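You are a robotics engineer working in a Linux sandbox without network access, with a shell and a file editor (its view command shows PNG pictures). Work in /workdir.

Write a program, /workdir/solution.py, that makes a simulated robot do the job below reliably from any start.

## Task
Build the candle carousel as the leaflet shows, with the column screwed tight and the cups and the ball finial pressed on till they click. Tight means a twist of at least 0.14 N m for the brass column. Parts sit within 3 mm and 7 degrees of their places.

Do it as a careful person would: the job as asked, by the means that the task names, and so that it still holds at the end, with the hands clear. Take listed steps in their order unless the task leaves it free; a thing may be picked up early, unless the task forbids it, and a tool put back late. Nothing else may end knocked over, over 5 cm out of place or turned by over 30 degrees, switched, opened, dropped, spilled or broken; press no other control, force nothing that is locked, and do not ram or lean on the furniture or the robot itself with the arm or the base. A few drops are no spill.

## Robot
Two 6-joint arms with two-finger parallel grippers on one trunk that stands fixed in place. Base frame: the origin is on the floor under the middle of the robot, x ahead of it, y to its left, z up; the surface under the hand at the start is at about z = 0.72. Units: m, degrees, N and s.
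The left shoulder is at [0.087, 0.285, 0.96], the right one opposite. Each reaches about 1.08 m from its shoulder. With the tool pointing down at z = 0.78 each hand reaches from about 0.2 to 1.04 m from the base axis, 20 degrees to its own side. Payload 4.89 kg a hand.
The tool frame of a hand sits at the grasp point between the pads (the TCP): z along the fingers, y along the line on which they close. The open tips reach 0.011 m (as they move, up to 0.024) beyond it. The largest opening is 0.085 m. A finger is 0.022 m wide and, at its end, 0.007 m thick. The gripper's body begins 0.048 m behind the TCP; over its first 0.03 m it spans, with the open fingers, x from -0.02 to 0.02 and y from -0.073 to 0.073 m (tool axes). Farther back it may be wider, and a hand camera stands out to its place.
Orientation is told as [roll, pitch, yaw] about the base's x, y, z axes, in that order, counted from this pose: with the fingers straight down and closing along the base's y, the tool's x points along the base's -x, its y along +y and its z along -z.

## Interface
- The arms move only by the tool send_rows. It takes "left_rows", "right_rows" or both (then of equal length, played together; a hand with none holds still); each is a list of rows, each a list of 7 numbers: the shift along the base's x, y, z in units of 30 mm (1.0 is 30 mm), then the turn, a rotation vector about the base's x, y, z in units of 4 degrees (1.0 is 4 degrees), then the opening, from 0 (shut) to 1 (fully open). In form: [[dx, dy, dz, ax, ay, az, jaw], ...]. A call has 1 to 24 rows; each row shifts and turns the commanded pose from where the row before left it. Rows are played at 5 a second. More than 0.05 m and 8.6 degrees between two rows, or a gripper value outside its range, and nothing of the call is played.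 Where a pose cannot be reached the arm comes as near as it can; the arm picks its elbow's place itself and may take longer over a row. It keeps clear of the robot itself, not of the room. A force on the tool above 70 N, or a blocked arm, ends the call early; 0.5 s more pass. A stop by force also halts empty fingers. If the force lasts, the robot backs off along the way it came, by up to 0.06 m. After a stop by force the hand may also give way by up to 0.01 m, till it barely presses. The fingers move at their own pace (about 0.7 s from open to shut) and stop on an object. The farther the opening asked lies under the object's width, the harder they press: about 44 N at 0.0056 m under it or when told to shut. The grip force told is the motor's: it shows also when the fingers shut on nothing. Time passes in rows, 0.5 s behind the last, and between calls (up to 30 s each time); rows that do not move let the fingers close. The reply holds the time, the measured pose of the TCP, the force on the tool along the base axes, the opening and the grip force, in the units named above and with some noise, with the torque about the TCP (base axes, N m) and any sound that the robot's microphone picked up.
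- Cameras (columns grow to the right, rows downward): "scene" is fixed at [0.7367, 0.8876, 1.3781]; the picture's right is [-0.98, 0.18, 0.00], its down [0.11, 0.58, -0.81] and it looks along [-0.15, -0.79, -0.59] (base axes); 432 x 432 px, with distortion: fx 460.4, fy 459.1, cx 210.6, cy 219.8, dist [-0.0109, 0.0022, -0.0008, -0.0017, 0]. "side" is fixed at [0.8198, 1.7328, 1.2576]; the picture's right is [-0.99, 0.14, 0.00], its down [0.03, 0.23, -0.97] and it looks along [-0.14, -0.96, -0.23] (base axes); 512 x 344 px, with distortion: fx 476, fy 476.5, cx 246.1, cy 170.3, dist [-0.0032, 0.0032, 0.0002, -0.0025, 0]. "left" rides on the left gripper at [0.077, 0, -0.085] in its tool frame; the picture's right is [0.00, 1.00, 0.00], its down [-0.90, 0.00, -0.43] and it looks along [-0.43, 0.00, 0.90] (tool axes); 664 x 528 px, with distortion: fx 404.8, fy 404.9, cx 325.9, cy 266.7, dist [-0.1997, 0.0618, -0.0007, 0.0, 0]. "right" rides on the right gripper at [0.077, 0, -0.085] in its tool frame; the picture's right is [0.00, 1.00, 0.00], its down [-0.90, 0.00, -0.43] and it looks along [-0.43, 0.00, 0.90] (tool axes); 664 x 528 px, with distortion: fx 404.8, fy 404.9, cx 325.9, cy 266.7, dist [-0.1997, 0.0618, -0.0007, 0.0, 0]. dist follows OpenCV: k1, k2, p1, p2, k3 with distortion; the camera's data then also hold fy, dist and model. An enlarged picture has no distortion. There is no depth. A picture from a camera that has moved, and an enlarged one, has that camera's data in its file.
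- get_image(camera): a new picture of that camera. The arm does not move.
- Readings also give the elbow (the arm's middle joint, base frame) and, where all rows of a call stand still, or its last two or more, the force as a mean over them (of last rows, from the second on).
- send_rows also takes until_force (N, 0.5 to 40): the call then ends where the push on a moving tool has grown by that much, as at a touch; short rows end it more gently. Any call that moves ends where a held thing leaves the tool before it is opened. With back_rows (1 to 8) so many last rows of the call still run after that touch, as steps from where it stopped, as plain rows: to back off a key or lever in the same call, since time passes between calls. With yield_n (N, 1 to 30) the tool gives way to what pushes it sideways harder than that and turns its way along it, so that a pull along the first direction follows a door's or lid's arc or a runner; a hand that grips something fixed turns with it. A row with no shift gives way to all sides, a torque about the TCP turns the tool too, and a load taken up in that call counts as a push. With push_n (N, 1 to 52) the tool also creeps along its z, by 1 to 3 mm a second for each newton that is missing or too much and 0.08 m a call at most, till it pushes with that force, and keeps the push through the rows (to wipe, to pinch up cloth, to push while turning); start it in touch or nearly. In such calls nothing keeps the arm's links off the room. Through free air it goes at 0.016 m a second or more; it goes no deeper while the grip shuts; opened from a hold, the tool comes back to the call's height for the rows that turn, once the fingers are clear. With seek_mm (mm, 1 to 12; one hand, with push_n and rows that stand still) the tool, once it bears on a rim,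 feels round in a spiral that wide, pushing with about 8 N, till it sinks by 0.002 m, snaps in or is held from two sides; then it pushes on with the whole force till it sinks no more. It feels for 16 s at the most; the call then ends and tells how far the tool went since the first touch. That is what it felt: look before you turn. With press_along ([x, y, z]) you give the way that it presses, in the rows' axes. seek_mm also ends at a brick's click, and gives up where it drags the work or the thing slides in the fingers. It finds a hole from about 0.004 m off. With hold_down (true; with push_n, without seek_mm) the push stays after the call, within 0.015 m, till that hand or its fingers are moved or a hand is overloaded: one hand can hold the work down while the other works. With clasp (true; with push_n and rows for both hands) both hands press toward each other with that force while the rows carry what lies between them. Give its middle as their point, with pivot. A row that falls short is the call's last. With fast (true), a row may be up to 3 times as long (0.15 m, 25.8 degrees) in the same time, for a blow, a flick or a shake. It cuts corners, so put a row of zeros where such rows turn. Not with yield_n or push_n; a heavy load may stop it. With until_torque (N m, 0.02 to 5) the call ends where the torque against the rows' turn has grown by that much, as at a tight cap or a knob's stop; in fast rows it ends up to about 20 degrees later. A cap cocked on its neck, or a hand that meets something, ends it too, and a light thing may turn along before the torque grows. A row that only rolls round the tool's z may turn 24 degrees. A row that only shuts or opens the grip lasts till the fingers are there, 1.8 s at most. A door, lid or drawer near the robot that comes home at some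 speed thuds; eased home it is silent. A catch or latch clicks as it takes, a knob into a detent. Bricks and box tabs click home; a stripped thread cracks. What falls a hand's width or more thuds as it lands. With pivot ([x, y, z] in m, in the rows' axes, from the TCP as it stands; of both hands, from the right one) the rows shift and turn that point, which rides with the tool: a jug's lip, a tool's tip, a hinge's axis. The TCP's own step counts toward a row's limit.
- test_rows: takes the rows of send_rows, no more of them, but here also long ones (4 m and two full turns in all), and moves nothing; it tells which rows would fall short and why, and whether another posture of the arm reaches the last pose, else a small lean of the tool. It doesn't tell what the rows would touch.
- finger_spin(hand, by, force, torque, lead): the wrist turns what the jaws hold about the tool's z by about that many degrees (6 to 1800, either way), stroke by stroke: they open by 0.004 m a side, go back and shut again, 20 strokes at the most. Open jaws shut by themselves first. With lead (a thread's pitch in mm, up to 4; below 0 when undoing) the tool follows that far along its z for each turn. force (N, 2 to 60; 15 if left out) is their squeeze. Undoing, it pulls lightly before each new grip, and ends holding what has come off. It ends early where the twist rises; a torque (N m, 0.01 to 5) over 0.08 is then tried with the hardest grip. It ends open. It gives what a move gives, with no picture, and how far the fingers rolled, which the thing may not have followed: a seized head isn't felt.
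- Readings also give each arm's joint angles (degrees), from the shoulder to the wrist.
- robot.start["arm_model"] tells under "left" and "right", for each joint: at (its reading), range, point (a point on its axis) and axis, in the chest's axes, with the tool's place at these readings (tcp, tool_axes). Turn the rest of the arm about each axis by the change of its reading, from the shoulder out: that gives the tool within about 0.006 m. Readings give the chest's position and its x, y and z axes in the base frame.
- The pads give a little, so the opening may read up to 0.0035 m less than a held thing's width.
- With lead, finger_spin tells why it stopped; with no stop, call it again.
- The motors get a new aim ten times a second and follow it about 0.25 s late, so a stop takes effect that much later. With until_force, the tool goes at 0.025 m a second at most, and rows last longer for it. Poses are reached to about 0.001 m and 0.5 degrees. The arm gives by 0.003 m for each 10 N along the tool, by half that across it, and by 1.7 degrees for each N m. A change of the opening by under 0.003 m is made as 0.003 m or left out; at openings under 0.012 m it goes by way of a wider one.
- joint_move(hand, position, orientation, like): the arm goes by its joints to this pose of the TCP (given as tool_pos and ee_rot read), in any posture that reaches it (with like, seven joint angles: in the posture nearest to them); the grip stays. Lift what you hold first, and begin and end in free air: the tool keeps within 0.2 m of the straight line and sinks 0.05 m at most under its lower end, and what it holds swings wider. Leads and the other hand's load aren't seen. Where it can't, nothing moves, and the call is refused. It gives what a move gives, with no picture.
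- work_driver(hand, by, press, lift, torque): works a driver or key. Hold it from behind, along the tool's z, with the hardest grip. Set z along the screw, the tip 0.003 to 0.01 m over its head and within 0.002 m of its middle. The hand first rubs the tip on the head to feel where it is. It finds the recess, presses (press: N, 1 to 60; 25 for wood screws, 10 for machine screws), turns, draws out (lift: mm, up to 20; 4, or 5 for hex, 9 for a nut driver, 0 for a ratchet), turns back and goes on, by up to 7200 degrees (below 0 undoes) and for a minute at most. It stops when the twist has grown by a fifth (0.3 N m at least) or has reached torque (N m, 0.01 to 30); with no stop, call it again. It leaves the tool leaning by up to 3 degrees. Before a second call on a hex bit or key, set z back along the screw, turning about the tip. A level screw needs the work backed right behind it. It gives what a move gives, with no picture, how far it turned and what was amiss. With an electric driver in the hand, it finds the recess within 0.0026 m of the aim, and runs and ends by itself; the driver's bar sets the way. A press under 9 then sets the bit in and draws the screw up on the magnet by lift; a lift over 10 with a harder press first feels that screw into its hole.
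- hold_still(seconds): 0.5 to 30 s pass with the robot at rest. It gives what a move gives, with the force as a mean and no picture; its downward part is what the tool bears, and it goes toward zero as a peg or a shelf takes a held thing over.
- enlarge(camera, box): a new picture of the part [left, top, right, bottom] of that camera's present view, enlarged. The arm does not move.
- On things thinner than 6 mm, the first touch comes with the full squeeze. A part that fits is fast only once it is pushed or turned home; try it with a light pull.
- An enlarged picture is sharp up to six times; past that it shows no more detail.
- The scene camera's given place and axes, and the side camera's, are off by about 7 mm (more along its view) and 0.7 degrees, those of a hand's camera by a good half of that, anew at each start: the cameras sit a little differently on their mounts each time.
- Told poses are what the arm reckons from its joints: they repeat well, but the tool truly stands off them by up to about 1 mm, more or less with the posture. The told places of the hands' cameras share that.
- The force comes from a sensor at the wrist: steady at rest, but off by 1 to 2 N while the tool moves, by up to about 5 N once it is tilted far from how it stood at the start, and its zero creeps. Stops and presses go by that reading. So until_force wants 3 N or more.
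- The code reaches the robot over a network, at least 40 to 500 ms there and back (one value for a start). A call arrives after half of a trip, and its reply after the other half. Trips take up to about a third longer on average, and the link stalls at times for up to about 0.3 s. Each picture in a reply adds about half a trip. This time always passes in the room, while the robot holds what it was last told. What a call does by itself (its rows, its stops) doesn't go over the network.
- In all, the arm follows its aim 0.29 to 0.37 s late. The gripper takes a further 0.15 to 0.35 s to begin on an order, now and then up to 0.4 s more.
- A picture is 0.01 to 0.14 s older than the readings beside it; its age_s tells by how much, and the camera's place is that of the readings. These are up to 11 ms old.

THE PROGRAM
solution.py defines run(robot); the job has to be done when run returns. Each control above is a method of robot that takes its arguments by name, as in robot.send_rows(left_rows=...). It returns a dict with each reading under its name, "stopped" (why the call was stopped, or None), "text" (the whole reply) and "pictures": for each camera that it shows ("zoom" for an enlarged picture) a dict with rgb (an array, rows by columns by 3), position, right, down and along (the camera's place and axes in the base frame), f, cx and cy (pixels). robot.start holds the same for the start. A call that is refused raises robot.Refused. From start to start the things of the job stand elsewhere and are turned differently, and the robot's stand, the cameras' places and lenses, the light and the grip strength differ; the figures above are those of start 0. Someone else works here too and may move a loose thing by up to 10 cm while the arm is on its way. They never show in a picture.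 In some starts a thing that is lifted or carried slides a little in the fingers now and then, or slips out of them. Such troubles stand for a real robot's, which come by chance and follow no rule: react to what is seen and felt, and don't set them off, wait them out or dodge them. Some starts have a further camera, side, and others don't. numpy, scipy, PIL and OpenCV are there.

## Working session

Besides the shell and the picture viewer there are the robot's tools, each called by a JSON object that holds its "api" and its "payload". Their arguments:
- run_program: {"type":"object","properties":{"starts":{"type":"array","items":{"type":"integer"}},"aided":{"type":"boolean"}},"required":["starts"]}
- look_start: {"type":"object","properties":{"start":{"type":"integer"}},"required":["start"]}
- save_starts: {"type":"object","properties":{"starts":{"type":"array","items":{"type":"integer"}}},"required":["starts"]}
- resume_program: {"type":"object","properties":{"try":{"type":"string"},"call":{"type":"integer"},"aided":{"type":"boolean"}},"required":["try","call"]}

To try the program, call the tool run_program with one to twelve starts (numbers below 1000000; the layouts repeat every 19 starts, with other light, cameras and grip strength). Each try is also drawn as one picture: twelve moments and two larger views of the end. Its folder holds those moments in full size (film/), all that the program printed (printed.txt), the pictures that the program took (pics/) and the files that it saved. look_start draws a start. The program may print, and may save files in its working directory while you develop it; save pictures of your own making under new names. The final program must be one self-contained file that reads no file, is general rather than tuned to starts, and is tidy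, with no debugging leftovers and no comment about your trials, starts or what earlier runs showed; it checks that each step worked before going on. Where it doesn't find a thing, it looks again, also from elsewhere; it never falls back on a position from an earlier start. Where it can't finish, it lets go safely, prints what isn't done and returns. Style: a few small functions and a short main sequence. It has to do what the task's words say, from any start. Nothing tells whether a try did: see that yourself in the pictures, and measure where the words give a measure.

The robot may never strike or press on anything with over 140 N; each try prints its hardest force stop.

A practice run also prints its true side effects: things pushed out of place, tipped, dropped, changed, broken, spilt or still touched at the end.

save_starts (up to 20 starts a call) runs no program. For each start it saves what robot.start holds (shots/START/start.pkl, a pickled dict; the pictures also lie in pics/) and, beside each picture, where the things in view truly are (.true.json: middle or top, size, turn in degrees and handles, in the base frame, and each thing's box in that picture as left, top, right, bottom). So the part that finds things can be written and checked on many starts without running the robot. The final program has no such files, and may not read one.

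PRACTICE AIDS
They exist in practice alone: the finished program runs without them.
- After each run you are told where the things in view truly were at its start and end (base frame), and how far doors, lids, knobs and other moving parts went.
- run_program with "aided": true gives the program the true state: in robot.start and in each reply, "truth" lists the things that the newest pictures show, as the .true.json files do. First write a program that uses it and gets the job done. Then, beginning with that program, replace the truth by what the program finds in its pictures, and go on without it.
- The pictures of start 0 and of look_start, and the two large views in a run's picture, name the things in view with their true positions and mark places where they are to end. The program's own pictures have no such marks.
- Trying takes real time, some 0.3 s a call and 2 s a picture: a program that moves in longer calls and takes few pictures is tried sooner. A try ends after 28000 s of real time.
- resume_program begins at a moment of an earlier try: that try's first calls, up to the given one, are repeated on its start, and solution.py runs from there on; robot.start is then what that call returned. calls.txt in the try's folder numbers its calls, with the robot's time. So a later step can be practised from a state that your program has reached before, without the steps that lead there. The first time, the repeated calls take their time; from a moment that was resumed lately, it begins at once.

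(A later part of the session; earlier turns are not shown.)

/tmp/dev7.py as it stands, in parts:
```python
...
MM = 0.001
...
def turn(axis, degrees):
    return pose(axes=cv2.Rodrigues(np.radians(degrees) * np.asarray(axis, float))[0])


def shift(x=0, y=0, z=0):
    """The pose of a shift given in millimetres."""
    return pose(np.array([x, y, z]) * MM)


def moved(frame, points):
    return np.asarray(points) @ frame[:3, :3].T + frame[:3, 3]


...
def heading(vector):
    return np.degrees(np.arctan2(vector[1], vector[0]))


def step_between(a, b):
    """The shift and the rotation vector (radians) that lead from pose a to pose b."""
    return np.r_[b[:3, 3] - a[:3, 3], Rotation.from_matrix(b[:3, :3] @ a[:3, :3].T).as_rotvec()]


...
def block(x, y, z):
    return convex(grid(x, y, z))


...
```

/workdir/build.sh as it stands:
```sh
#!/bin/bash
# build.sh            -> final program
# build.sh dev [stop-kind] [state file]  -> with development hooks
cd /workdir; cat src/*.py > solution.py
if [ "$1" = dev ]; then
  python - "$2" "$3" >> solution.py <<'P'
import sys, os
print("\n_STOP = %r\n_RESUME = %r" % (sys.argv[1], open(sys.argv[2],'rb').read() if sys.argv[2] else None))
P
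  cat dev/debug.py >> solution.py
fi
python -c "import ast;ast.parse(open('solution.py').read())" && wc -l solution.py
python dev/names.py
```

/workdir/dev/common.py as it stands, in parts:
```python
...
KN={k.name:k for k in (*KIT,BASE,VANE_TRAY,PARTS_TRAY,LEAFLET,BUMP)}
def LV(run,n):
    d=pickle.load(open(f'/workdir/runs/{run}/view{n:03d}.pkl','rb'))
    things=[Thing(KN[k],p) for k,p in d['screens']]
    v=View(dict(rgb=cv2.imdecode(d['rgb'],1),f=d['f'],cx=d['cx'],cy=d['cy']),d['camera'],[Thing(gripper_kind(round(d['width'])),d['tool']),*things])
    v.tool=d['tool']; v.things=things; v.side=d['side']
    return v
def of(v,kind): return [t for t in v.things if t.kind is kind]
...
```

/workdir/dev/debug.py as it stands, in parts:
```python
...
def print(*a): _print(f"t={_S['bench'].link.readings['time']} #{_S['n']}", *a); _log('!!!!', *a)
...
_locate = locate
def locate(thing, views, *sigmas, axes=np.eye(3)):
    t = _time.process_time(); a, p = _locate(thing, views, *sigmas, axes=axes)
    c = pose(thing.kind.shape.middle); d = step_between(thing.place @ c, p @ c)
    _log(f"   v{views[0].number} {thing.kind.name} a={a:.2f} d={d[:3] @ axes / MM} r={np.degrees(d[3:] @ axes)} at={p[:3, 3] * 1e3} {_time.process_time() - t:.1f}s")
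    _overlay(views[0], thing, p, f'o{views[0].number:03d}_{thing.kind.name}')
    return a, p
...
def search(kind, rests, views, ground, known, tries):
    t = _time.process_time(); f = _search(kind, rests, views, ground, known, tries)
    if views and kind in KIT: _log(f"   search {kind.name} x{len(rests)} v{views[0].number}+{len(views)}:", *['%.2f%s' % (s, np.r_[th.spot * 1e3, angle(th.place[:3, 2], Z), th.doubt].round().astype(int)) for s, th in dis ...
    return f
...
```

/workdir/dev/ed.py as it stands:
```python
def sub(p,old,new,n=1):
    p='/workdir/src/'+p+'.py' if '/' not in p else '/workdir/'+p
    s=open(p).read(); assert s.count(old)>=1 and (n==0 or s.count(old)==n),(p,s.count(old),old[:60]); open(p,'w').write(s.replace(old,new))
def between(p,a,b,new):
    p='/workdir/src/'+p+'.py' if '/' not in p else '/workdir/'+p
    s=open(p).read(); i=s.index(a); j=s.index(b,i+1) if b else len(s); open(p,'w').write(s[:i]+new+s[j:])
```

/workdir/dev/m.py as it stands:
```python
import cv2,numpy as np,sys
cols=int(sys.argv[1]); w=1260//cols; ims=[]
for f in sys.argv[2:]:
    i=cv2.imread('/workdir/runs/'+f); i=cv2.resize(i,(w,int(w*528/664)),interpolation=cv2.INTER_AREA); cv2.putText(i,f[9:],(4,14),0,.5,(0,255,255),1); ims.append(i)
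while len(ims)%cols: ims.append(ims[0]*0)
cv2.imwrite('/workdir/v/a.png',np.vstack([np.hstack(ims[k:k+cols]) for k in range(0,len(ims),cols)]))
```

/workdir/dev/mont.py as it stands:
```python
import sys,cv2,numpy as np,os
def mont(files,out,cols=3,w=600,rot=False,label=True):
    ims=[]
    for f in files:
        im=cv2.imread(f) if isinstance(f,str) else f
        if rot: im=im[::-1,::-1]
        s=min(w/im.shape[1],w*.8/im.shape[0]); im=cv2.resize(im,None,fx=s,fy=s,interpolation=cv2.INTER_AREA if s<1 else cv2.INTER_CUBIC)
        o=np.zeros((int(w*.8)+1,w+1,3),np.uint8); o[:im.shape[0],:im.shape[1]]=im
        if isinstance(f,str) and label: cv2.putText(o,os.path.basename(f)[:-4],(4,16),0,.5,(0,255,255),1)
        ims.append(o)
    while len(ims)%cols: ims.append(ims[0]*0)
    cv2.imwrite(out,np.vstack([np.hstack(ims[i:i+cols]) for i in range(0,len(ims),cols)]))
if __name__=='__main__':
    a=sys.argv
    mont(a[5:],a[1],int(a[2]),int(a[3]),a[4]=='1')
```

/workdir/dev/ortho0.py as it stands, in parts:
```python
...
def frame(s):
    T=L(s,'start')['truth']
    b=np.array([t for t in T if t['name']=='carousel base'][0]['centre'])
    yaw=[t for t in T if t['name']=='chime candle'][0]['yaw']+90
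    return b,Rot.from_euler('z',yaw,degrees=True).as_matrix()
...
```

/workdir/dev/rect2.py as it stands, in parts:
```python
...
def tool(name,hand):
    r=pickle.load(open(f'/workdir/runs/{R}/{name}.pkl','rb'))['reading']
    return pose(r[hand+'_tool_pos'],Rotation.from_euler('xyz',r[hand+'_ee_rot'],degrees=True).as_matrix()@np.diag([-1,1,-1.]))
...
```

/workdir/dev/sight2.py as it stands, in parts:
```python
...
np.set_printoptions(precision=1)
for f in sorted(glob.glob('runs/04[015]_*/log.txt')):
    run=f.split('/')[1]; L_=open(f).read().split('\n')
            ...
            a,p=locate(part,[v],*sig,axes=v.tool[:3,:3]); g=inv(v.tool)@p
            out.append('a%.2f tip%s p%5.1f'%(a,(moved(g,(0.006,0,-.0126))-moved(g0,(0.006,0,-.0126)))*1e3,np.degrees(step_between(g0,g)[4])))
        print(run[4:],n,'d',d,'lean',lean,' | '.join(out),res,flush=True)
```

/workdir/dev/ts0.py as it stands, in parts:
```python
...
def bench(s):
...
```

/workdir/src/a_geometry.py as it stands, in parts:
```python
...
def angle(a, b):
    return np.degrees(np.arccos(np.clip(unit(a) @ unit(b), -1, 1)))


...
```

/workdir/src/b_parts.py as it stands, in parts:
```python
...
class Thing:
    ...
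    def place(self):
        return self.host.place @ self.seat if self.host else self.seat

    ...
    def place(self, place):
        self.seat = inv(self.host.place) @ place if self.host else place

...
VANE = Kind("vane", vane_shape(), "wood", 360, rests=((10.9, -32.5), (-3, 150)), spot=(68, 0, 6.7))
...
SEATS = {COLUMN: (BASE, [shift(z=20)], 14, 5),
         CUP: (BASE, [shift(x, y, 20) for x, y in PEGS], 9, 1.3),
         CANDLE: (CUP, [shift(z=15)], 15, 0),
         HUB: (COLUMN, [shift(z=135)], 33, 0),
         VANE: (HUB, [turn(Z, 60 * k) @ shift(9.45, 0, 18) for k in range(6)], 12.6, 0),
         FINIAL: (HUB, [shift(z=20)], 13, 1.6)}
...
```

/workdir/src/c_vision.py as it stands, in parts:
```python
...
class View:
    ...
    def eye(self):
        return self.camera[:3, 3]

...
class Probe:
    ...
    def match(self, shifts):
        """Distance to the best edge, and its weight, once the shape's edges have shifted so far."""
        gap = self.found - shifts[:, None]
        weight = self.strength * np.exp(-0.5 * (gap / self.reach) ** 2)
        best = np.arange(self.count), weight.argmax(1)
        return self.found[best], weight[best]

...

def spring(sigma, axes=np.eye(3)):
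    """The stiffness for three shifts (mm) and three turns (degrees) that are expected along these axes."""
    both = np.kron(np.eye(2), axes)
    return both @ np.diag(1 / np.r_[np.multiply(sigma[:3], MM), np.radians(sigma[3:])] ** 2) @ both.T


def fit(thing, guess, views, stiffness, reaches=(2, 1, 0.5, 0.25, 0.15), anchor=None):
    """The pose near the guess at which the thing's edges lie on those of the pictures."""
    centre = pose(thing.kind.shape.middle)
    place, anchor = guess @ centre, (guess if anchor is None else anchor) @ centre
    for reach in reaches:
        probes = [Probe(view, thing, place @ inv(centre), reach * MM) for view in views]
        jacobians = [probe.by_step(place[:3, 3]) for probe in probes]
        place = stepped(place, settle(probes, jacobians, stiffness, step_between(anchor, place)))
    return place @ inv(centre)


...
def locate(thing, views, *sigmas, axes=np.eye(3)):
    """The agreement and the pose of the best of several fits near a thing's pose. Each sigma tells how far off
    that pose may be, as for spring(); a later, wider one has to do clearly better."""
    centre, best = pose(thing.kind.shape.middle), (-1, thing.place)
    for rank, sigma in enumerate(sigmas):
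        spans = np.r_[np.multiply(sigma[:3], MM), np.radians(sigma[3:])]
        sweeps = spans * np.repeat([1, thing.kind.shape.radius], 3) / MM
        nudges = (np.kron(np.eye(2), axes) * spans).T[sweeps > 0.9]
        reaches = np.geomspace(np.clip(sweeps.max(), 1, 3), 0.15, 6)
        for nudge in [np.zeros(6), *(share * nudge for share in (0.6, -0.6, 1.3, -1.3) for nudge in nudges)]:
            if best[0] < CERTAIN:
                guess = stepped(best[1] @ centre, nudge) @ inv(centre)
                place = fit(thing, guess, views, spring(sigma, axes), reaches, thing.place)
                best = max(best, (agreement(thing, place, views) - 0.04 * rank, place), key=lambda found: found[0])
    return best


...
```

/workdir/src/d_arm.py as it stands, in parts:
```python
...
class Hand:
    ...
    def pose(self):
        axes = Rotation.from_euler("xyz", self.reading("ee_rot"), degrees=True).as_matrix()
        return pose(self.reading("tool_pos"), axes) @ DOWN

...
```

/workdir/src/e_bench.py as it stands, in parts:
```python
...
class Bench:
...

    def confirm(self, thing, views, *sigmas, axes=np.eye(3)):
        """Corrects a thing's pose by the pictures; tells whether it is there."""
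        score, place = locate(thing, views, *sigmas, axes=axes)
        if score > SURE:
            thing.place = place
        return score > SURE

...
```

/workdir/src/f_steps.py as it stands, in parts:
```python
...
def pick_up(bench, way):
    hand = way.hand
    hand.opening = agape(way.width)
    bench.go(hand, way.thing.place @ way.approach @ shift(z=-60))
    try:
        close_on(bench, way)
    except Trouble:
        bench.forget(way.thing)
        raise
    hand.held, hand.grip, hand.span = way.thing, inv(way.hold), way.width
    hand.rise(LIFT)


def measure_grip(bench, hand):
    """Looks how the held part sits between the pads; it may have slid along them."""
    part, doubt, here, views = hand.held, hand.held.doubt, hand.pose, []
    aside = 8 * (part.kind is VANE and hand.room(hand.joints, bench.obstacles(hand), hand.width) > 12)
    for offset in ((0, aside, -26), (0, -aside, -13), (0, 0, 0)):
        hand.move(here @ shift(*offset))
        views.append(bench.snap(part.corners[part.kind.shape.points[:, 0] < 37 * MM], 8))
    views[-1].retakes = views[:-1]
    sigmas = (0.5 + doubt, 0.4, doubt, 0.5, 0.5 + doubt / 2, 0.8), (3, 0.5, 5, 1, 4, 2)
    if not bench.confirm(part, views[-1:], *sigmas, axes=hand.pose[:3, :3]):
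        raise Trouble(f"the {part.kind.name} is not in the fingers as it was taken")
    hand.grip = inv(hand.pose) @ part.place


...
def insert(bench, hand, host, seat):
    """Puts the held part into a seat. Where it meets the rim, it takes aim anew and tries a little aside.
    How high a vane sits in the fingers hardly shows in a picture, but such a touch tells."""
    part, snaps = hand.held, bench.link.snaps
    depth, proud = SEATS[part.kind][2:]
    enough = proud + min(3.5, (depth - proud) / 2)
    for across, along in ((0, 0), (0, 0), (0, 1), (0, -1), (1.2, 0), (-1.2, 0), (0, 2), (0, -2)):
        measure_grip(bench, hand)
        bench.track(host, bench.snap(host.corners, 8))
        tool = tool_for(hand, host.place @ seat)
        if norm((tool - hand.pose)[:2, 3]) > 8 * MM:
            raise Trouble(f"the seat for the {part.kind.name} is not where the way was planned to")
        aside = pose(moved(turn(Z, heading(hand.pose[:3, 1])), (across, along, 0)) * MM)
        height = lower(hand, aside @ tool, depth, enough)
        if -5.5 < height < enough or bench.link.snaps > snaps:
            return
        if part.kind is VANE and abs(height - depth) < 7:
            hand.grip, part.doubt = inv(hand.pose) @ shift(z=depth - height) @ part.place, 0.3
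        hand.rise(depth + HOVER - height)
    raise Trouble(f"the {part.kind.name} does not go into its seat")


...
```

```bash
cd /workdir && PYTHONPATH=dev python - <<'E'
from ed import *
between('c_vision','def spring(','def fit(','''def spring(sigma, ways=np.eye(6)):
    """The stiffness for three shifts (mm) and three turns (degrees) that are expected; the ways are their steps."""
    return inv(ways).T @ np.diag(1 / np.r_[np.multiply(sigma[:3], MM), np.radians(sigma[3:])] ** 2) @ inv(ways)


''')
between('c_vision','def locate(','        reaches = np.geomspace(np.clip(sweeps','''def locate(thing, views, *sigmas, frame=None):
    """The agreement and the pose of the best of several fits near a thing's pose. Each sigma tells how far that may
    be off, along and about the axes of a frame, or at the thing's middle; a later, wider one has to do clearly better."""
    centre, best = pose(thing.kind.shape.middle), (-1, thing.place)
    middle = moved(thing.place, thing.kind.shape.middle)
    axes, origin = (np.eye(3), middle) if frame is None else (frame[:3, :3], frame[:3, 3])
    ways = np.block([[axes, np.cross(axes.T, middle - origin).T], [0 * axes, axes]])
    for rank, sigma in enumerate(sigmas):
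        spans = np.r_[np.multiply(sigma[:3], MM), np.radians(sigma[3:])]
        sweeps = spans * np.repeat([1, thing.kind.shape.radius], 3) / MM
        nudges = (ways * spans).T[sweeps > 0.9]
''')
sub('c_vision','spring(sigma, axes), reaches','spring(sigma, ways), reaches')
sub('e_bench','def confirm(self, thing, views, *sigmas, axes=np.eye(3)):','def confirm(self, thing, views, *sigmas, frame=None):')
sub('e_bench','*sigmas, axes=axes)','*sigmas, frame=frame)')
E
cat > dev/sight3.py <<'E'
import sys,re; sys.path.insert(0,'dev')
from common import *
np.set_printoptions(precision=1)
kind=KN[sys.argv[1]]; lo,hi=int(sys.argv[2]),int(sys.argv[3]); rows=[]
TIP={VANE:(0.006,0,-.0126)}.get(kind,(0,0,0)); depth,proud=SEATS[kind][2:]
for f in sorted(glob.glob('runs/04[015]_*/log.txt')):
    run=f.split('/')[1]; L_=open(f).read().split('\n')
    for i,l in enumerate(L_):
        m=re.match(r'  pick %s .* doubt ([\d.]+) .* lean (\d+)'%kind.name,l)
        if not m or not lo<=int(m[2])<=hi: continue
        blk=[]
        for k in L_[i+1:]:
            if k.startswith('=='): break
            blk.append(k)
        vs=[int(re.match(r'   v(\d+)',k)[1]) for k in blk if re.match(r'   v\d+ '+kind.name,k)]
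        if len(vs)<2 or vs[1]-vs[0]!=3: continue
        res=[(k.split('left')[0].strip(' ,'),float(k.split(']')[0].split()[-1])) for k in blk if 'left [' in k]
        if not res: continue
        err=res[0][1]-(depth if res[0][0]=='rim' else 0)
        n=vs[1]; d=float(m[1]); lean=int(m[2]); e=max(d,lean/15)
        v=LV(run,n); v.retakes=[LV(run,n-2),LV(run,n-1)]
        part=min(of(v,kind),key=lambda t:norm(t.spot-v.tool[:3,3]) if kind is not VANE else norm(t.place[:3,3]-v.tool[:3,3]))
        g0=inv(v.tool)@part.place; out=[]; row=[]
        old=pose(moved(part.place,kind.shape.middle),v.tool[:3,:3]); new=v.tool@shift(z=20)
        for fr,sig in ((old,((.5+d,.4,d,.5,.5+d/2,.8),(3,.5,5,1,4,2))), (new,((.5+e,.4,e,.5,.5+2*e,.8),(3,.5,5,1,4,2)))):
            a,p=locate(part,[v],*sig,frame=fr); g=inv(v.tool)@p
            tip=(moved(g,TIP)-moved(g0,TIP))*1e3
            out.append('a%.2f tip%s p%5.1f'%(a,tip,np.degrees(step_between(g0,g)[4]))); row+= [a,*((moved(p,TIP)-moved(part.place,TIP))*1e3)]
        true=row[3]-err; rows.append([row[0],row[4],row[3]-true,row[7]-true,norm(np.subtract(row[1:3],row[5:7])),len(res)-1])
        if len(sys.argv)>4 or len(res)>1 or rows[-1][4]>.5: print(run[9:],n,'d',d,'l',lean,' | '.join(out),'zerr',np.array(rows[-1][2:4]),[r[1] for r in res],flush=True)
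rows=np.array(rows); np.set_printoptions(precision=3); print(len(rows),'mean',rows.mean(0),'std',rows.std(0))
E
(OMP_NUM_THREADS=1 python dev/sight3.py vane 10 30 all > v/s1.txt &  OMP_NUM_THREADS=1 python dev/sight3.py vane 0 0 > v/s2.txt; wait); cat v/s1.txt v/s2.txt
```

```text
100 114 d 0.3 l 10 a0.58 tip[-0.9 -0.2 -0.1] p  0.1 | a0.58 tip[-0.9 -0.2 -0.1] p  0.1 zerr [-0.1 -0.1] [-0.11]
100 120 d 2.0 l 30 a0.50 tip[-3.6  0.4  2.4] p -4.5 | a0.54 tip[-3.1  0.4  1.1] p -4.8 zerr [-2.2 -0.9] [10.41, 9.45, 3.09]
103 122 d 0.3 l 20 a0.39 tip[-1.8 -0.4  1.4] p -1.9 | a0.53 tip[-1.4 -0.4  0.6] p -2.0 zerr [-0.6  0.1] [-0.61]
104 122 d 0.3 l 10 a0.65 tip[0.  0.1 0.1] p -0.1 | a0.65 tip[0.  0.1 0.1] p -0.2 zerr [-0.1 -0.1] [-0.09]
104 128 d 2.0 l 30 a0.53 tip[-0.7 -0.  -0.3] p  0.0 | a0.56 tip[-1.2 -0.   0.6] p -2.8 zerr [2.7 1.7] [2.71]
105 132 d 2.0 l 20 a0.54 tip[-0.  -0.2  0.4] p -0.2 | a0.54 tip[-0.  -0.2  0.3] p -0.3 zerr [-0.5 -0.4] [-0.47]
106 90 d 2.0 l 10 a0.52 tip[-0.6 -0.7  0.4] p -0.6 | a0.53 tip[-0.3 -0.7 -0.1] p -0.7 zerr [0.1 0.6] [0.11]
106 96 d 2.0 l 10 a0.48 tip[-0.3 -0.4 -0.8] p  0.4 | a0.48 tip[-0.3 -0.4 -0.9] p  0.3 zerr [0.1 0.2] [0.08]
106 120 d 0.3 l 10 a0.60 tip[0.2 0.1 0.2] p -0.2 | a0.60 tip[0.2 0.1 0.1] p -0.3 zerr [0.3 0.4] [0.35]
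108 118 d 0.3 l 10 a0.42 tip[-1.1  0.3 -0.1] p -0.3 | a0.42 tip[-1.1  0.3 -0.2] p -0.3 zerr [-0.8 -0.7] [11.85, 0.63]
110 144 d 0.3 l 20 a0.58 tip[-1.8  0.3  0.7] p -1.3 | a0.61 tip[-1.6  0.3  0.3] p -1.4 zerr [-1.3 -0.9] [-1.34]
110 150 d 0.3 l 30 a0.61 tip[-1.4  0.1  0.1] p -0.2 | a0.62 tip[-1.4  0.1 -0.2] p -0.7 zerr [-1.9 -1.7] [10.67, 9.2, 13.38, 0.26]
112 120 d 0.3 l 10 a0.54 tip[-0.1 -0.2 -0. ] p  0.0 | a0.55 tip[-0.1 -0.2 -0. ] p  0.0 zerr [0.7 0.7] [0.71]
114 120 d 0.3 l 10 a0.47 tip[0.7 0.3 0.1] p -0.0 | a0.47 tip[0.8 0.3 0. ] p  0.3 zerr [-0.2 -0.2] [-0.2]
114 126 d 1.0 l 20 a0.51 tip[-1.  -0.2  0.8] p -0.9 | a0.52 tip[-0.9 -0.2  0.4] p -1.2 zerr [-1.9 -1.5] [10.7, 0.01]
115 134 d 0.3 l 20 a0.44 tip[-0.7  0.   0.5] p -0.7 | a0.46 tip[-0.9  0.   0.5] p -1.4 zerr [-1.1 -1.1] [-1.11]
116 98 d 2.0 l 10 a0.55 tip[-0.6  0.1  0.4] p -0.5 | a0.56 tip[-0.5  0.1  0.1] p -0.6 zerr [-1.4 -1.2] [11.18, 0.4]
116 126 d 2.0 l 20 a0.48 tip[-0.8  0.2  0.8] p -0.8 | a0.48 tip[-0.6  0.2  0.4] p -1.0 zerr [-0.9 -0.5] [-0.94]
117 102 d 2.0 l 30 a0.46 tip[-0.5  0.1 -2.4] p  1.4 | a0.49 tip[-0.2  0.1 -2.1] p  3.0 zerr [0.9 0.4] [0.86]
117 126 d 0.3 l 10 a0.46 tip[ 0.4 -0.1 -0.3] p  0.4 | a0.46 tip[ 0.5 -0.1 -0.3] p  0.9 zerr [-0. -0.] [12.56, 0.14]
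117 136 d 2.0 l 10 a0.56 tip[ 0.4 -0.4 -0.1] p  0.3 | a0.56 tip[ 0.4 -0.4 -0. ] p  0.4 zerr [0.1 0. ] [0.12]
129 110 d 1.0 l 10 a0.44 tip[-1.   0.2 -0.6] p  0.4 | a0.43 tip[-1.   0.2 -0.4] p  0.5 zerr [-0.8 -0.9] [11.83, 0.44]
129 120 d 0.3 l 20 a0.49 tip[-1.1  0.1  0.8] p -1.3 | a0.54 tip[-0.8  0.1  0.3] p -1.4 zerr [-0.8 -0.2] [-0.77]
129 126 d 2.0 l 20 a0.36 tip[-2.5 -0.2  2. ] p -2.7 | a0.41 tip[-2.2 -0.1  1.3] p -3.0 zerr [-1.  -0.4] [11.56, 11.93, 12.37, -0.22]
131 120 d 0.3 l 20 a0.43 tip[-1.4 -0.1 -0.2] p -1.7 | a0.49 tip[-1.4 -0.1 -0.2] p -1.7 zerr [-1.6 -1.6] [11.02, 0.75]
132 118 d 0.3 l 30 a0.50 tip[-1.9  0.3  1.4] p -4.2 | a0.53 tip[-1.8  0.2  1. ] p -4.3 zerr [-0.9 -0.5] [11.74, -0.76]
133 126 d 0.3 l 20 a0.54 tip[-1.3  0.1  0.8] p -1.5 | a0.54 tip[-1.1  0.1  0.4] p -1.6 zerr [-0.4 -0. ] [-0.4]
134 132 d 0.3 l 20 a0.45 tip[-1.6 -0.7  0.9] p -1.3 | a0.48 tip[-1.3 -0.7  0.4] p -1.5 zerr [-2.4 -1.8] [-2.35]
137 102 d 2.0 l 10 a0.61 tip[-0.1 -0.   0.3] p -0.2 | a0.61 tip[-0.  -0.   0.2] p -0.2 zerr [-0.2 -0.1] [-0.23]
137 150 d 2.0 l 10 a0.50 tip[ 2.7  0.4 -2.3] p  4.1 | a0.54 tip[ 2.3  0.4 -1.2] p  4.4 zerr [2.9 1.9] [2.9]
137 160 d 1.0 l 10 a0.52 tip[0.5 0.1 0.1] p -0.0 | a0.60 tip[ 1.   0.1 -0.7] p  2.2 zerr [0.1 0.9] [0.08]
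138 114 d 0.3 l 10 a0.52 tip[-0.6 -0.3 -0.3] p  0.4 | a0.53 tip[-0.7 -0.3 -0.3] p  0.5 zerr [-0.7 -0.8] [-0.7]
138 120 d 2.0 l 30 a0.48 tip[-2.5  0.3 -0.5] p  0.0 | a0.52 tip[-3.6  0.3  1.6] p -5.6 zerr [-3.5 -5.5] [9.1, 12.0, 8.44, 16.44, 12.49, 10.36, 11.92, -0.54]
33 mean [ 0.507  0.528 -0.527 -0.426  0.181  0.667] std [0.065 0.059 1.246 1.247 0.22  1.385]
101 110 d 0.3 l 0 a0.48 tip[-1.   0.   0.1] p -0.2 | a0.49 tip[-1.   0.   0.1] p -0.4 zerr [0.8 0.9] [13.42, 0.57]
103 110 d 0.3 l 0 a0.50 tip[ 1.2 -0.2  0.4] p -0.5 | a0.47 tip[ 0.6 -0.2  1.9] p -0.3 zerr [ 0.5 -1. ] [0.46]
105 104 d 0.3 l 0 a0.51 tip[ 0.7 -0.  -1.5] p  2.2 | a0.52 tip[ 0.4 -0.  -0.6] p  2.5 zerr [-1.  -1.8] [11.6, 2.3]
110 98 d 0.3 l 0 a0.43 tip[-0.3  0.1 -0.1] p  0.1 | a0.46 tip[-1.2  0.   0.3] p -1.1 zerr [ 0.3 -0.1] [0.28]
132 88 d 0.3 l 0 a0.49 tip[ 1.6  0.4 -2.4] p  2.9 | a0.46 tip[0.3 0.3 0. ] p  0.1 zerr [ 2.2 -0.2] [2.17]
123 mean [0.509 0.51  0.485 0.516 0.083 0.016] std [0.071 0.072 0.595 0.613 0.158 0.126]
```

```bash
cd /workdir && cat > dev/sight4.py <<'E'
import sys,re; sys.path.insert(0,'dev')
from common import *
np.set_printoptions(precision=1)
for f in sorted(glob.glob('runs/%s_*/log.txt'%sys.argv[1])):
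    run=f.split('/')[1]; L_=open(f).read().split('\n')
    for i,l in enumerate(L_):
        m=re.match(r'  pick vane .* doubt ([\d.]+) .* lean (\d+)',l)
        if not m: continue
        blk=[]
        for k in L_[i+1:]:
            if k.startswith('=='): break
            blk.append(k)
        if not any('rim, left' in k for k in blk): continue
        n=[int(re.match(r'   v(\d+)',k)[1]) for k in blk if re.match(r'   v\d+ vane',k)][1]; v=LV(run,n)
        part=min(of(v,VANE),key=lambda t:norm(t.place[:3,3]-v.tool[:3,3])); R=turn(Z,heading(part.place[:3,0]))[:3,:3]
        print(run,n,'lean',m[2],'tool x along vane x: %.1f'%(v.tool[:3,0]@R[:,0])); p0=None
        for k in blk:
            q=re.search(r'p=(\[.*?\]) F=(\[.*?\])',k)
            if q: p,F=np.array(eval(q[1])),np.array(eval(q[2]))
            q=re.match(r'   v\d+ (vane|hub) a=([\d.]+) d=(\[.*?\]) r=(\[.*?\])',k)
            if q: exec(q[1]+"=q[2]+' '+str(np.array(q[3][1:-1].split()+q[4][1:-1].split(),float)[[0,1,2,4] if q[1]=='vane' else [0,1,5]])")
            if 'left [' in k:
                p0=p if p0 is None else p0
                print('   ',k[:5],(p-p0)@R*1e3,'F',F@R,'vane',vane,'hub',hub)
E
OMP_NUM_THREADS=1 python dev/sight4.py '04[015]'
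```

```text
040_start100 120 lean 30 tool x along vane x: -1.0
      rim [0. 0. 0.] F [4.3 1.7 9.7] vane 0.50 [-2.2  0.1 -0.8 -4.5] hub 0.50 [0.7 0.3 0.3]
      rim [ 0.7  0.7 -0.7] F [1.9 0.7 8.5] vane 0.52 [ 1.   0.   0.1 -0.3] hub 0.50 [ 0.  -0.6  0.1]
      ins [  0.6   2.2 -12.3] F [ 0.9 -0.1  1.4] vane 0.50 [ 1.3  0.1  0.1 -0.1] hub 0.53 [-0.5 -0.   1.1]
040_start101 110 lean 0 tool x along vane x: -1.0
      rim [0. 0. 0.] F [2.  0.2 9.5] vane 0.48 [-0.9  0.  -0.1 -0.2] hub 0.54 [-0.1 -0.2  0.7]
      ins [ -0.2  -0.  -11.3] F [0.3 0.  0.7] vane 0.48 [ 0.  -0.  -0.  -0.1] hub 0.58 [-0.   0.2 -0.7]
040_start105 104 lean 0 tool x along vane x: -1.0
      rim [0. 0. 0.] F [ 0.7 -1.6  9.7] vane 0.51 [0.1 0.  0.2 2.2] hub 0.51 [-0.1 -0.1 -0. ]
      ins [ -0.5  -0.3 -12. ] F [-0.7  0.2  2.1] vane 0.53 [ 0.1 -0.   0.  -0.1] hub 0.54 [-0.7  0.2  1.2]
040_start108 118 lean 10 tool x along vane x: -1.0
      rim [0. 0. 0.] F [4.2 0.4 9.9] vane 0.42 [-1.   0.1 -0.4 -0.3] hub 0.53 [-0.5 -0.1  0.2]
      ins [  0.4   0.4 -12. ] F [ 1.4 -0.5  1.9] vane 0.38 [ 0.2 -0.1  0.  -0.1] hub 0.54 [ 0.4  0.  -0. ]
041_start110 150 lean 30 tool x along vane x: -1.0
      rim [0. 0. 0.] F [ 2.2 -0.9  8.5] vane 0.61 [-1.4  0.  -0.1 -0.2] hub 0.51 [-0.4  0.7 -0.1]
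      rim [ 2.3  0.1 -1.2] F [2.6 0.1 8.6] vane 0.62 [ 1.4  0.1  0.1 -0.7] hub 0.53 [-0.1 -0.4  0. ]
      rim [ 2.1 -0.4 -1.2] F [ 5.2 -1.8  9.4] vane 0.54 [ 1.3 -0.1  0.1 -0.8] hub 0.51 [ 0.3  0.1 -0.1]
      ins [  3.1  -0.3 -13.5] F [ 0.4 -0.2  1.1] vane 0.62 [-0.3  0.1 -0.   0. ] hub 0.54 [ 0.1 -0.1 -0.1]
041_start114 126 lean 20 tool x along vane x: -1.0
      rim [0. 0. 0.] F [ 4.  -2.7  9.8] vane 0.51 [-0.7 -0.1  0.1 -0.9] hub 0.53 [-0.3 -0.9  0.1]
      ins [  0.7   0.3 -12.4] F [-0.8 -1.6  1.3] vane 0.53 [ 0.4 -0.1  0.1 -0.3] hub 0.55 [ 0.2 -0.   0. ]
041_start116 98 lean 10 tool x along vane x: -1.0
      rim [0. 0. 0.] F [-0.  -1.8  9.9] vane 0.55 [-0.4  0.   0.  -0.5] hub 0.51 [ 0.4 -0.3  2.4]
      ins [  0.4  -0.6 -12. ] F [-0.4 -0.6  1. ] vane 0.55 [ 0.7 -0.   0.1 -0.3] hub 0.53 [0.4 0.3 0.1]
041_start117 126 lean 10 tool x along vane x: -1.0
      rim [0. 0. 0.] F [ 2.5 -0.2  9.8] vane 0.46 [ 0.3 -0.   0.   0.3] hub 0.44 [-0.2 -0.2 -0.5]
      ins [  0.5  -0.3 -12.6] F [0.8 0.1 1.7] vane 0.46 [ 0.2 -0.1 -0.   0.4] hub 0.55 [ 0.1 -0.2  0.2]
045_start129 110 lean 10 tool x along vane x: -1.0
      rim [0. 0. 0.] F [ 0.6  1.6 10.1] vane 0.44 [-1.1  0.1 -0.3  0.4] hub 0.51 [-0.  -0.1  0.1]
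      ins [  0.2   0.3 -12.1] F [-0.  -0.1  1.7] vane 0.44 [ 0.3 -0.   0.  -0.1] hub 0.49 [-0.  -0.3 -0.1]
045_start129 126 lean 20 tool x along vane x: -0.9
      rim [0. 0. 0.] F [ 3.5  1.1 10.4] vane 0.36 [-2.4 -0.1 -0.  -2.7] hub 0.51 [-0.8  0.6  0.7]
      rim [ 0.2  0.2 -0.2] F [ 2.6  1.5 10.1] vane 0.43 [ 0.8  0.1  0.1 -0.3] hub 0.57 [ 0.2 -0.   0.1]
      rim [-0.5 -0.5 -0.4] F [ 2.1  1.2 10.7] vane 0.43 [ 0.2 -0.   0.  -0.1] hub 0.57 [ 0.1  0.  -0. ]
      ins [  2.4  -0.5 -13.1] F [1.5 0.7 1.1] vane 0.44 [ 0.3 -0.   0.  -0. ] hub 0.56 [0.1 0.1 0. ]
045_start131 120 lean 20 tool x along vane x: -1.0
      rim [0. 0. 0.] F [ 2.3 -1.2  9.8] vane 0.43 [-0.7 -0.  -1.3 -1.7] hub 0.59 [ 0.4  0.6 -0.7]
      ins [  1.1   0.6 -11.9] F [ 0.2 -0.   1.6] vane 0.57 [ 0.5 -0.1  0.  -0. ] hub 0.57 [ 0.3  0.1 -0.3]
045_start132 118 lean 30 tool x along vane x: -1.0
      rim [0. 0. 0.] F [2.3 1.1 9.7] vane 0.50 [-0.6  0.1 -1.6 -4.2] hub 0.57 [-0.4  0.  -0.1]
      ins [  1.5  -0.3 -13.5] F [ 3.3  1.2 11.6] vane 0.57 [ 0.8  0.1  0.1 -0.2] hub 0.58 [ 0.2 -0.2 -0. ]
045_start138 120 lean 30 tool x along vane x: -1.0
      rim [0. 0. 0.] F [1.3 1.  8.8] vane 0.48 [-2.5  0.1 -0.5  0. ] hub 0.49 [1.3 1.1 0. ]
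      rim [-0.2  0.6 -0.6] F [ 1.7  0.9 10.6] vane 0.37 [-0.2 -0.1 -0.  -0. ] hub 0.50 [-0.1 -0.  -0.3]
      rim [ 0.2  0.7 -1.8] F [2.3 1.6 9.4] vane 0.43 [ 1.1 -0.   2.8 -0.6] hub 0.49 [ 0.3 -0.2  0.1]
      rim [ 3.1 -0.1  4.8] F [ 0.8  1.  10.7] vane 0.42 [ 0.7  0.   2.5 -0.6] hub 0.50 [-0.1 -0.1 -0. ]
      rim [2.2 0.8 4.7] F [ 3.  -0.3 10.4] vane 0.43 [0.1 0.1 0.  0. ] hub 0.51 [ 0.1 -0.1 -1.1]
      rim [ 2.  -0.8  3.9] F [ 1.3 -0.2  8.9] vane 0.48 [-1.7  0.1 -0.3 -4.1] hub 0.51 [-0.2 -0.1  0.8]
      rim [0.6 0.2 4.1] F [1.1 0.5 8.8] vane 0.46 [ 0.4  0.   1.1 -0.1] hub 0.49 [0.2 0.1 0. ]
      ins [ 4.3  0.4 -9. ] F [-0.7 -0.7  1.4] vane 0.50 [-0.1  0.  -0.  -0.1] hub 0.50 [-0.1  0.2  0. ]
```

```bash
cd /workdir && export OMP_NUM_THREADS=1; ( (for k in cup column hub; do echo $k; python dev/sight3.py $k 0 0; done > v/s1.txt) &  (for k in candle finial; do echo $k; python dev/sight3.py $k 0 0; done > v/s2.txt); wait); cat v/s1.txt v/s2.txt
```

```text
cup
108 mean [0.637 0.637 1.444 1.435 0.018 0.   ] std [0.049 0.048 0.784 0.786 0.016 0.   ]
column
27 mean [0.629 0.628 4.207 4.232 0.021 0.   ] std [0.027 0.03  0.326 0.326 0.031 0.   ]
hub
26 mean [0.638 0.638 0.717 0.722 0.008 0.   ] std [0.034 0.034 0.241 0.24  0.006 0.   ]
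candle
106 60 d 0.3 l 0 a0.57 tip[0.9 0.2 0.2] p -0.4 | a0.53 tip[ 1.2  0.2 -0.8] p -1.3 zerr [-0.7  0.3] [-0.65]
108 70 d 0.3 l 0 a0.55 tip[-0.4  0.2 -0. ] p -0.0 | a0.65 tip[-1.5  0.2  0.3] p -1.0 zerr [0.2 0.2] [0.16]
104 mean [ 0.585  0.588 -0.305 -0.286  0.044  0.   ] std [0.034 0.035 0.559 0.557 0.129 0.   ]
finial
131 130 d 0.3 l 0 a0.60 tip[ 0.3 -0.3 -0.1] p  0.0 | a0.60 tip[ 0.4 -0.3 -0.1] p  0.2 zerr [0.3 0.3] [13.3, 3.07]
34 mean [0.658 0.659 1.328 1.328 0.031 0.029] std [0.036 0.037 0.781 0.783 0.059 0.169]
```

```bash
cd /workdir && PYTHONPATH=dev python - <<'E'
from ed import *
sub('f_steps','''    sigmas = (0.5 + doubt, 0.4, doubt, 0.5, 0.5 + doubt / 2, 0.8), (3, 0.5, 5, 1, 4, 2)
    if not bench.confirm(part, views[-1:], *sigmas, axes=hand.pose[:3, :3]):''',
'''    sigmas = (0.5 + doubt, 0.4, doubt, 0.5, 2 * doubt, 0.8), (3, 0.5, 5, 1, 4, 2)
    if not bench.confirm(part, views[-1:], *sigmas, frame=hand.pose @ shift(z=20)):''')
sub('f_steps','''    hand.held, hand.grip, hand.span = way.thing, inv(way.hold), way.width
''','''    hand.held, hand.grip, hand.span = way.thing, inv(way.hold), way.width
    way.thing.doubt = max(way.thing.doubt, angle(way.hold[:3, 1], way.approach[:3, 1]) / 15)
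''')
sub('f_steps','((0, 0), (0, 0), (0, 1), (0, -1), (1.2, 0), (-1.2, 0), (0, 2), (0, -2))','((0, 0), (0, 0), (0, -1), (0, 1), (0, -2), (1.2, 0), (-1.2, 0), (0, 2))')
sub('f_steps','''            hand.grip, part.doubt = inv(hand.pose) @ shift(z=depth - height) @ part.place, 0.3
''','''            sight = (part.place - hand.pose @ hand.mount)[:3, 3]
            hand.grip, part.doubt = inv(hand.pose) @ shift(*sight / sight[2] * (depth - height)) @ part.place, 0.3
''')
sub('f_steps','How high a vane sits in the fingers hardly shows in a picture, but such a touch tells.','How far from the camera a held vane is hardly shows in a picture, but such a touch tells.')
sub('c_vision','''    """The agreement and the pose of the best of several fits near a thing's pose. Each sigma tells how far that may
    be off, along and about the axes of a frame, or at the thing's middle; a later, wider one has to do clearly better."""''',
'''    """The agreement and the pose of the best of several fits near a thing's pose. Each sigma tells how far that may
    be off, in a frame or else at the thing's middle; a later, wider one has to do clearly better."""''')
sub('dev/debug.py','''def locate(thing, views, *sigmas, axes=np.eye(3)):
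    t = _time.process_time(); a, p = _locate(thing, views, *sigmas, axes=axes)''','''def locate(thing, views, *sigmas, frame=None):
    t = _time.process_time(); a, p = _locate(thing, views, *sigmas, frame=frame); axes = np.eye(3) if frame is None else frame[:3, :3]''')
E
grep -n "^def inv\|^from\|^import" -A0 src/a_geometry.py; awk 'length>120' src/*.py; ./build.sh dev finial runs/045_start138/state0455.pkl
```

```text
6:import itertools
7:from collections import namedtuple
8:from contextlib import suppress
9:from functools import cache, cached_property, partial
--
11:import cv2
12:import numpy as np
13:from numpy.linalg import inv, norm
14:from scipy.linalg import block_diag
15:from scipy.spatial import ConvexHull, cKDTree
16:from scipy.spatial.transform import Rotation
1907 solution.py
```

{"api": "resume_program", "payload": {"try": "045_start138", "call": 455}}

```text
start 138: the program ran to its end; ended at 869 s after 50 calls; force stops 0; side effects: none; picture: runs/046_start138/film.png
truly, at the start (base frame, m): carousel base middle [0.686, -0.096, 0.737], turned -141.0 degrees; chime candle middle [0.981, 0.064, 0.771], turned -135.0 degrees; chime candle middle [0.942, 0.024, 0.771], turned -135.0 degrees; chime candle middle [0.902, -0.016, 0.771], turned -135.0 degrees; chime candle middle [0.863, -0.055, 0.771], turned -135.0 degrees; fan hub middle [0.717, 0.098, 0.734], turned -51.0 degrees; fan vane middle [0.517, -0.196, 0.752], turned -45.0 degrees; fan vane middle [0.473, -0.24, 0.752], turned -45.0 degrees; fan vane middle [0.429, -0.284, 0.752], turned -45.0 degrees; fan vane middle [0.596, -0.275, 0.752], turned -45.0 degrees; fan vane middle [0.512, -0.37, 0.731], turned 53.0 degrees; fan vane middle [0.371, -0.344,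 0.727], turned -59.0 degrees; brass column middle [0.872, 0.165, 0.812], turned -135.0 degrees; candle cup middle [0.949, 0.105, 0.743], turned -111.0 degrees; candle cup middle [0.893, 0.073, 0.743], turned -135.0 degrees; candle cup middle [0.817, 0.07, 0.743], turned 105.0 degrees
truly, at the end (base frame, m): carousel base middle [0.686, -0.096, 0.737], turned -141.0 degrees; chime candle middle [0.743, -0.102, 0.794], turned 113.0 degrees; chime candle middle [0.68, -0.153, 0.794], turned -82.0 degrees; chime candle middle [0.692, -0.04, 0.794], turned -172.0 degrees; chime candle middle [0.63, -0.09, 0.794], turned -172.0 degrees; fan hub middle [0.686, -0.096, 0.884], turned -98.0 degrees; fan vane middle [0.695, -0.04, 0.895], turned 82.0 degrees; fan vane middle [0.633, -0.118, 0.895], turned -158.0 degrees; fan vane middle [0.74, -0.075, 0.895], turned 22.0 degrees; fan vane middle [0.732, -0.132, 0.895], turned -38.0 degrees; fan vane middle [0.641, -0.061, 0.895], turned 142.0 degrees; fan vane middle [0.678, -0.153, 0.895], turned -98.0 degrees; brass column middle [0.686, -0.096, 0.824], turned -148.0 degrees; candle cup middle [0.68, -0.152, 0.755], turned -71.0 degrees; candle cup middle [0.63, -0.09, 0.755], turned -156.0 degrees; candle cup middle [0.692, -0.04, 0.755], turned 100.0 degrees
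t=833.7 #476 rim vane -0.7
t=851.6 #491 rim vane -7.3
```

```bash
cd /workdir && cut -c1-175 runs/046_start138/log.txt; OMP_NUM_THREADS=1 python dev/sight4.py 046; ls runs/046_start138/*.jpg; python dev/m.py 3 046_start138/o120_vane.jpg 046_start138/o124_vane.jpg 046_start138/o128_vane.jpg
```

```text
== vane call 455 t=792.0 cpu=1
  pick vane cost 94 right at [ 522.95 -352.1   731.39] part tilt 32 doubt 2 tool tilt 6 hold tilt 0 lean 30 cpu=4
   v117 vane a=0.56 d=[0.38 0.35 0.13] r=[0.53 0.45 0.07] at=[ 485.46 -408.61  732.69] 0.0s
    #460 t=808.2 {'until_force': 6} p=[0.4979, -0.3853, 0.759] F=[0.2, 0.5, 1.1] Tz=0.01 w=0.014  
   v120 vane a=0.48 d=[-1.51  0.13 -0.6 ] r=[-0.13 -0.88 -0.12] at=[676.36 -91.24 929.35] 0.8s
   v121 hub a=0.46 d=[1.28 1.32 0.  ] r=[-0.   -0.    0.04] at=[686.22 -95.6  875.06] 1.6s
    #472 t=828.4 {'until_force': 6} p=[0.6612, -0.0768, 0.9419] F=[-0.5, 0.3, 0.5] Tz=0.0 w=0.0016  
    #473 t=829.5 {'until_force': 6} p=[0.6612, -0.077, 0.9389] F=[0.3, 0.2, 0.5] Tz=0.01 w=0.0016  
    #474 t=831.0 {'until_force': 6} p=[0.6614, -0.0764, 0.935] F=[-0.3, 0.1, 1.4] Tz=-0.01 w=0.0016  row 5 (right hand): touch
    #475 t=832.8 {'push_n': 10} p=[0.6614, -0.0763, 0.9349] F=[-1.4, 0.0, 9.4] Tz=-0.04 w=0.0016  
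  rim, left [ 0.03  0.24 10.74] calls 5
!!!! rim vane -0.7
   v124 vane a=0.47 d=[-0.14 -0.02 -0.01] r=[-0.   -0.02 -0.04] at=[678.54 -89.93 928.7 ] 0.4s
   v125 hub a=0.49 d=[-0.09 -0.12  0.  ] r=[-0.   -0.   -0.29] at=[686.14 -95.72 875.06] 1.5s
    #485 t=843.7 {'until_force': 6} p=[0.6617, -0.0765, 0.9425] F=[0.0, 0.6, 0.6] Tz=0.0 w=0.0016  
    #486 t=845.0 {'until_force': 6} p=[0.6612, -0.0763, 0.9375] F=[-0.4, 0.4, 0.3] Tz=0.01 w=0.0016  
    #487 t=847.2 {'until_force': 6} p=[0.6613, -0.0762, 0.9281] F=[-0.2, 0.2, 1.2] Tz=0.01 w=0.0016  row 8 (right hand): touch
    #488 t=848.9 {'push_n': 10} p=[0.6612, -0.0758, 0.9276] F=[-1.8, -0.3, 8.6] Tz=-0.03 w=0.0016  
  rim, left [-0.41  0.37  5.6 ] calls 7
!!!! rim vane -7.3
   v128 vane a=0.48 d=[ 0.05 -0.01 -0.02] r=[ 0.06 -4.03  0.09] at=[676.66 -90.14 926.79] 0.4s
   v129 hub a=0.51 d=[-0.06 -0.29  0.  ] r=[-0. -0. -0.] at=[686.08 -96.01 875.07] 1.6s
    #500 t=861.5 {'until_force': 6} p=[0.659, -0.0746, 0.9437] F=[0.4, 0.5, 0.7] Tz=0.01 w=0.0016  
    #501 t=862.8 {'until_force': 6} p=[0.6592, -0.0747, 0.9394] F=[0.3, 0.7, 0.4] Tz=0.01 w=0.0016  
    #502 t=865.9 {'until_force': 6} p=[0.6595, -0.0747, 0.9213] F=[-0.4, 0.0, 1.5] Tz=0.0 w=0.0016  row 12 (right hand): touch
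  inserted, left [ 0.63  0.22 -2.71] calls 3
   v130 vane a=0.62 d=[ 0.19  0.61 -0.89] r=[-1.35 -1.88 -0.1 ] at=[678.83 -89.75 894.1 ] 0.2s
== finial call 505 t=868.8 cpu=11
046_start138 120 lean 30 tool x along vane x: -1.0
      rim [0. 0. 0.] F [1.1 0.9 9.4] vane 0.48 [-1.5  0.1 -0.6 -0.9] hub 0.46 [1.3 1.3 0. ]
      rim [ 0.5 -0.3 -7.3] F [1.2 1.3 8.6] vane 0.47 [-0.1 -0.  -0.  -0. ] hub 0.49 [-0.1 -0.1 -0.3]
      ins [  2.5  -0.1 -13.6] F [0.3 0.2 1.5] vane 0.48 [ 0.1 -0.  -0.  -4. ] hub 0.51 [-0.1 -0.3 -0. ]
runs/046_start138/o117_vane.jpg
runs/046_start138/o120_vane.jpg
runs/046_start138/o121_hub.jpg
runs/046_start138/o124_vane.jpg
runs/046_start138/o125_hub.jpg
runs/046_start138/o128_vane.jpg
runs/046_start138/o129_hub.jpg
runs/046_start138/o130_vane.jpg
```

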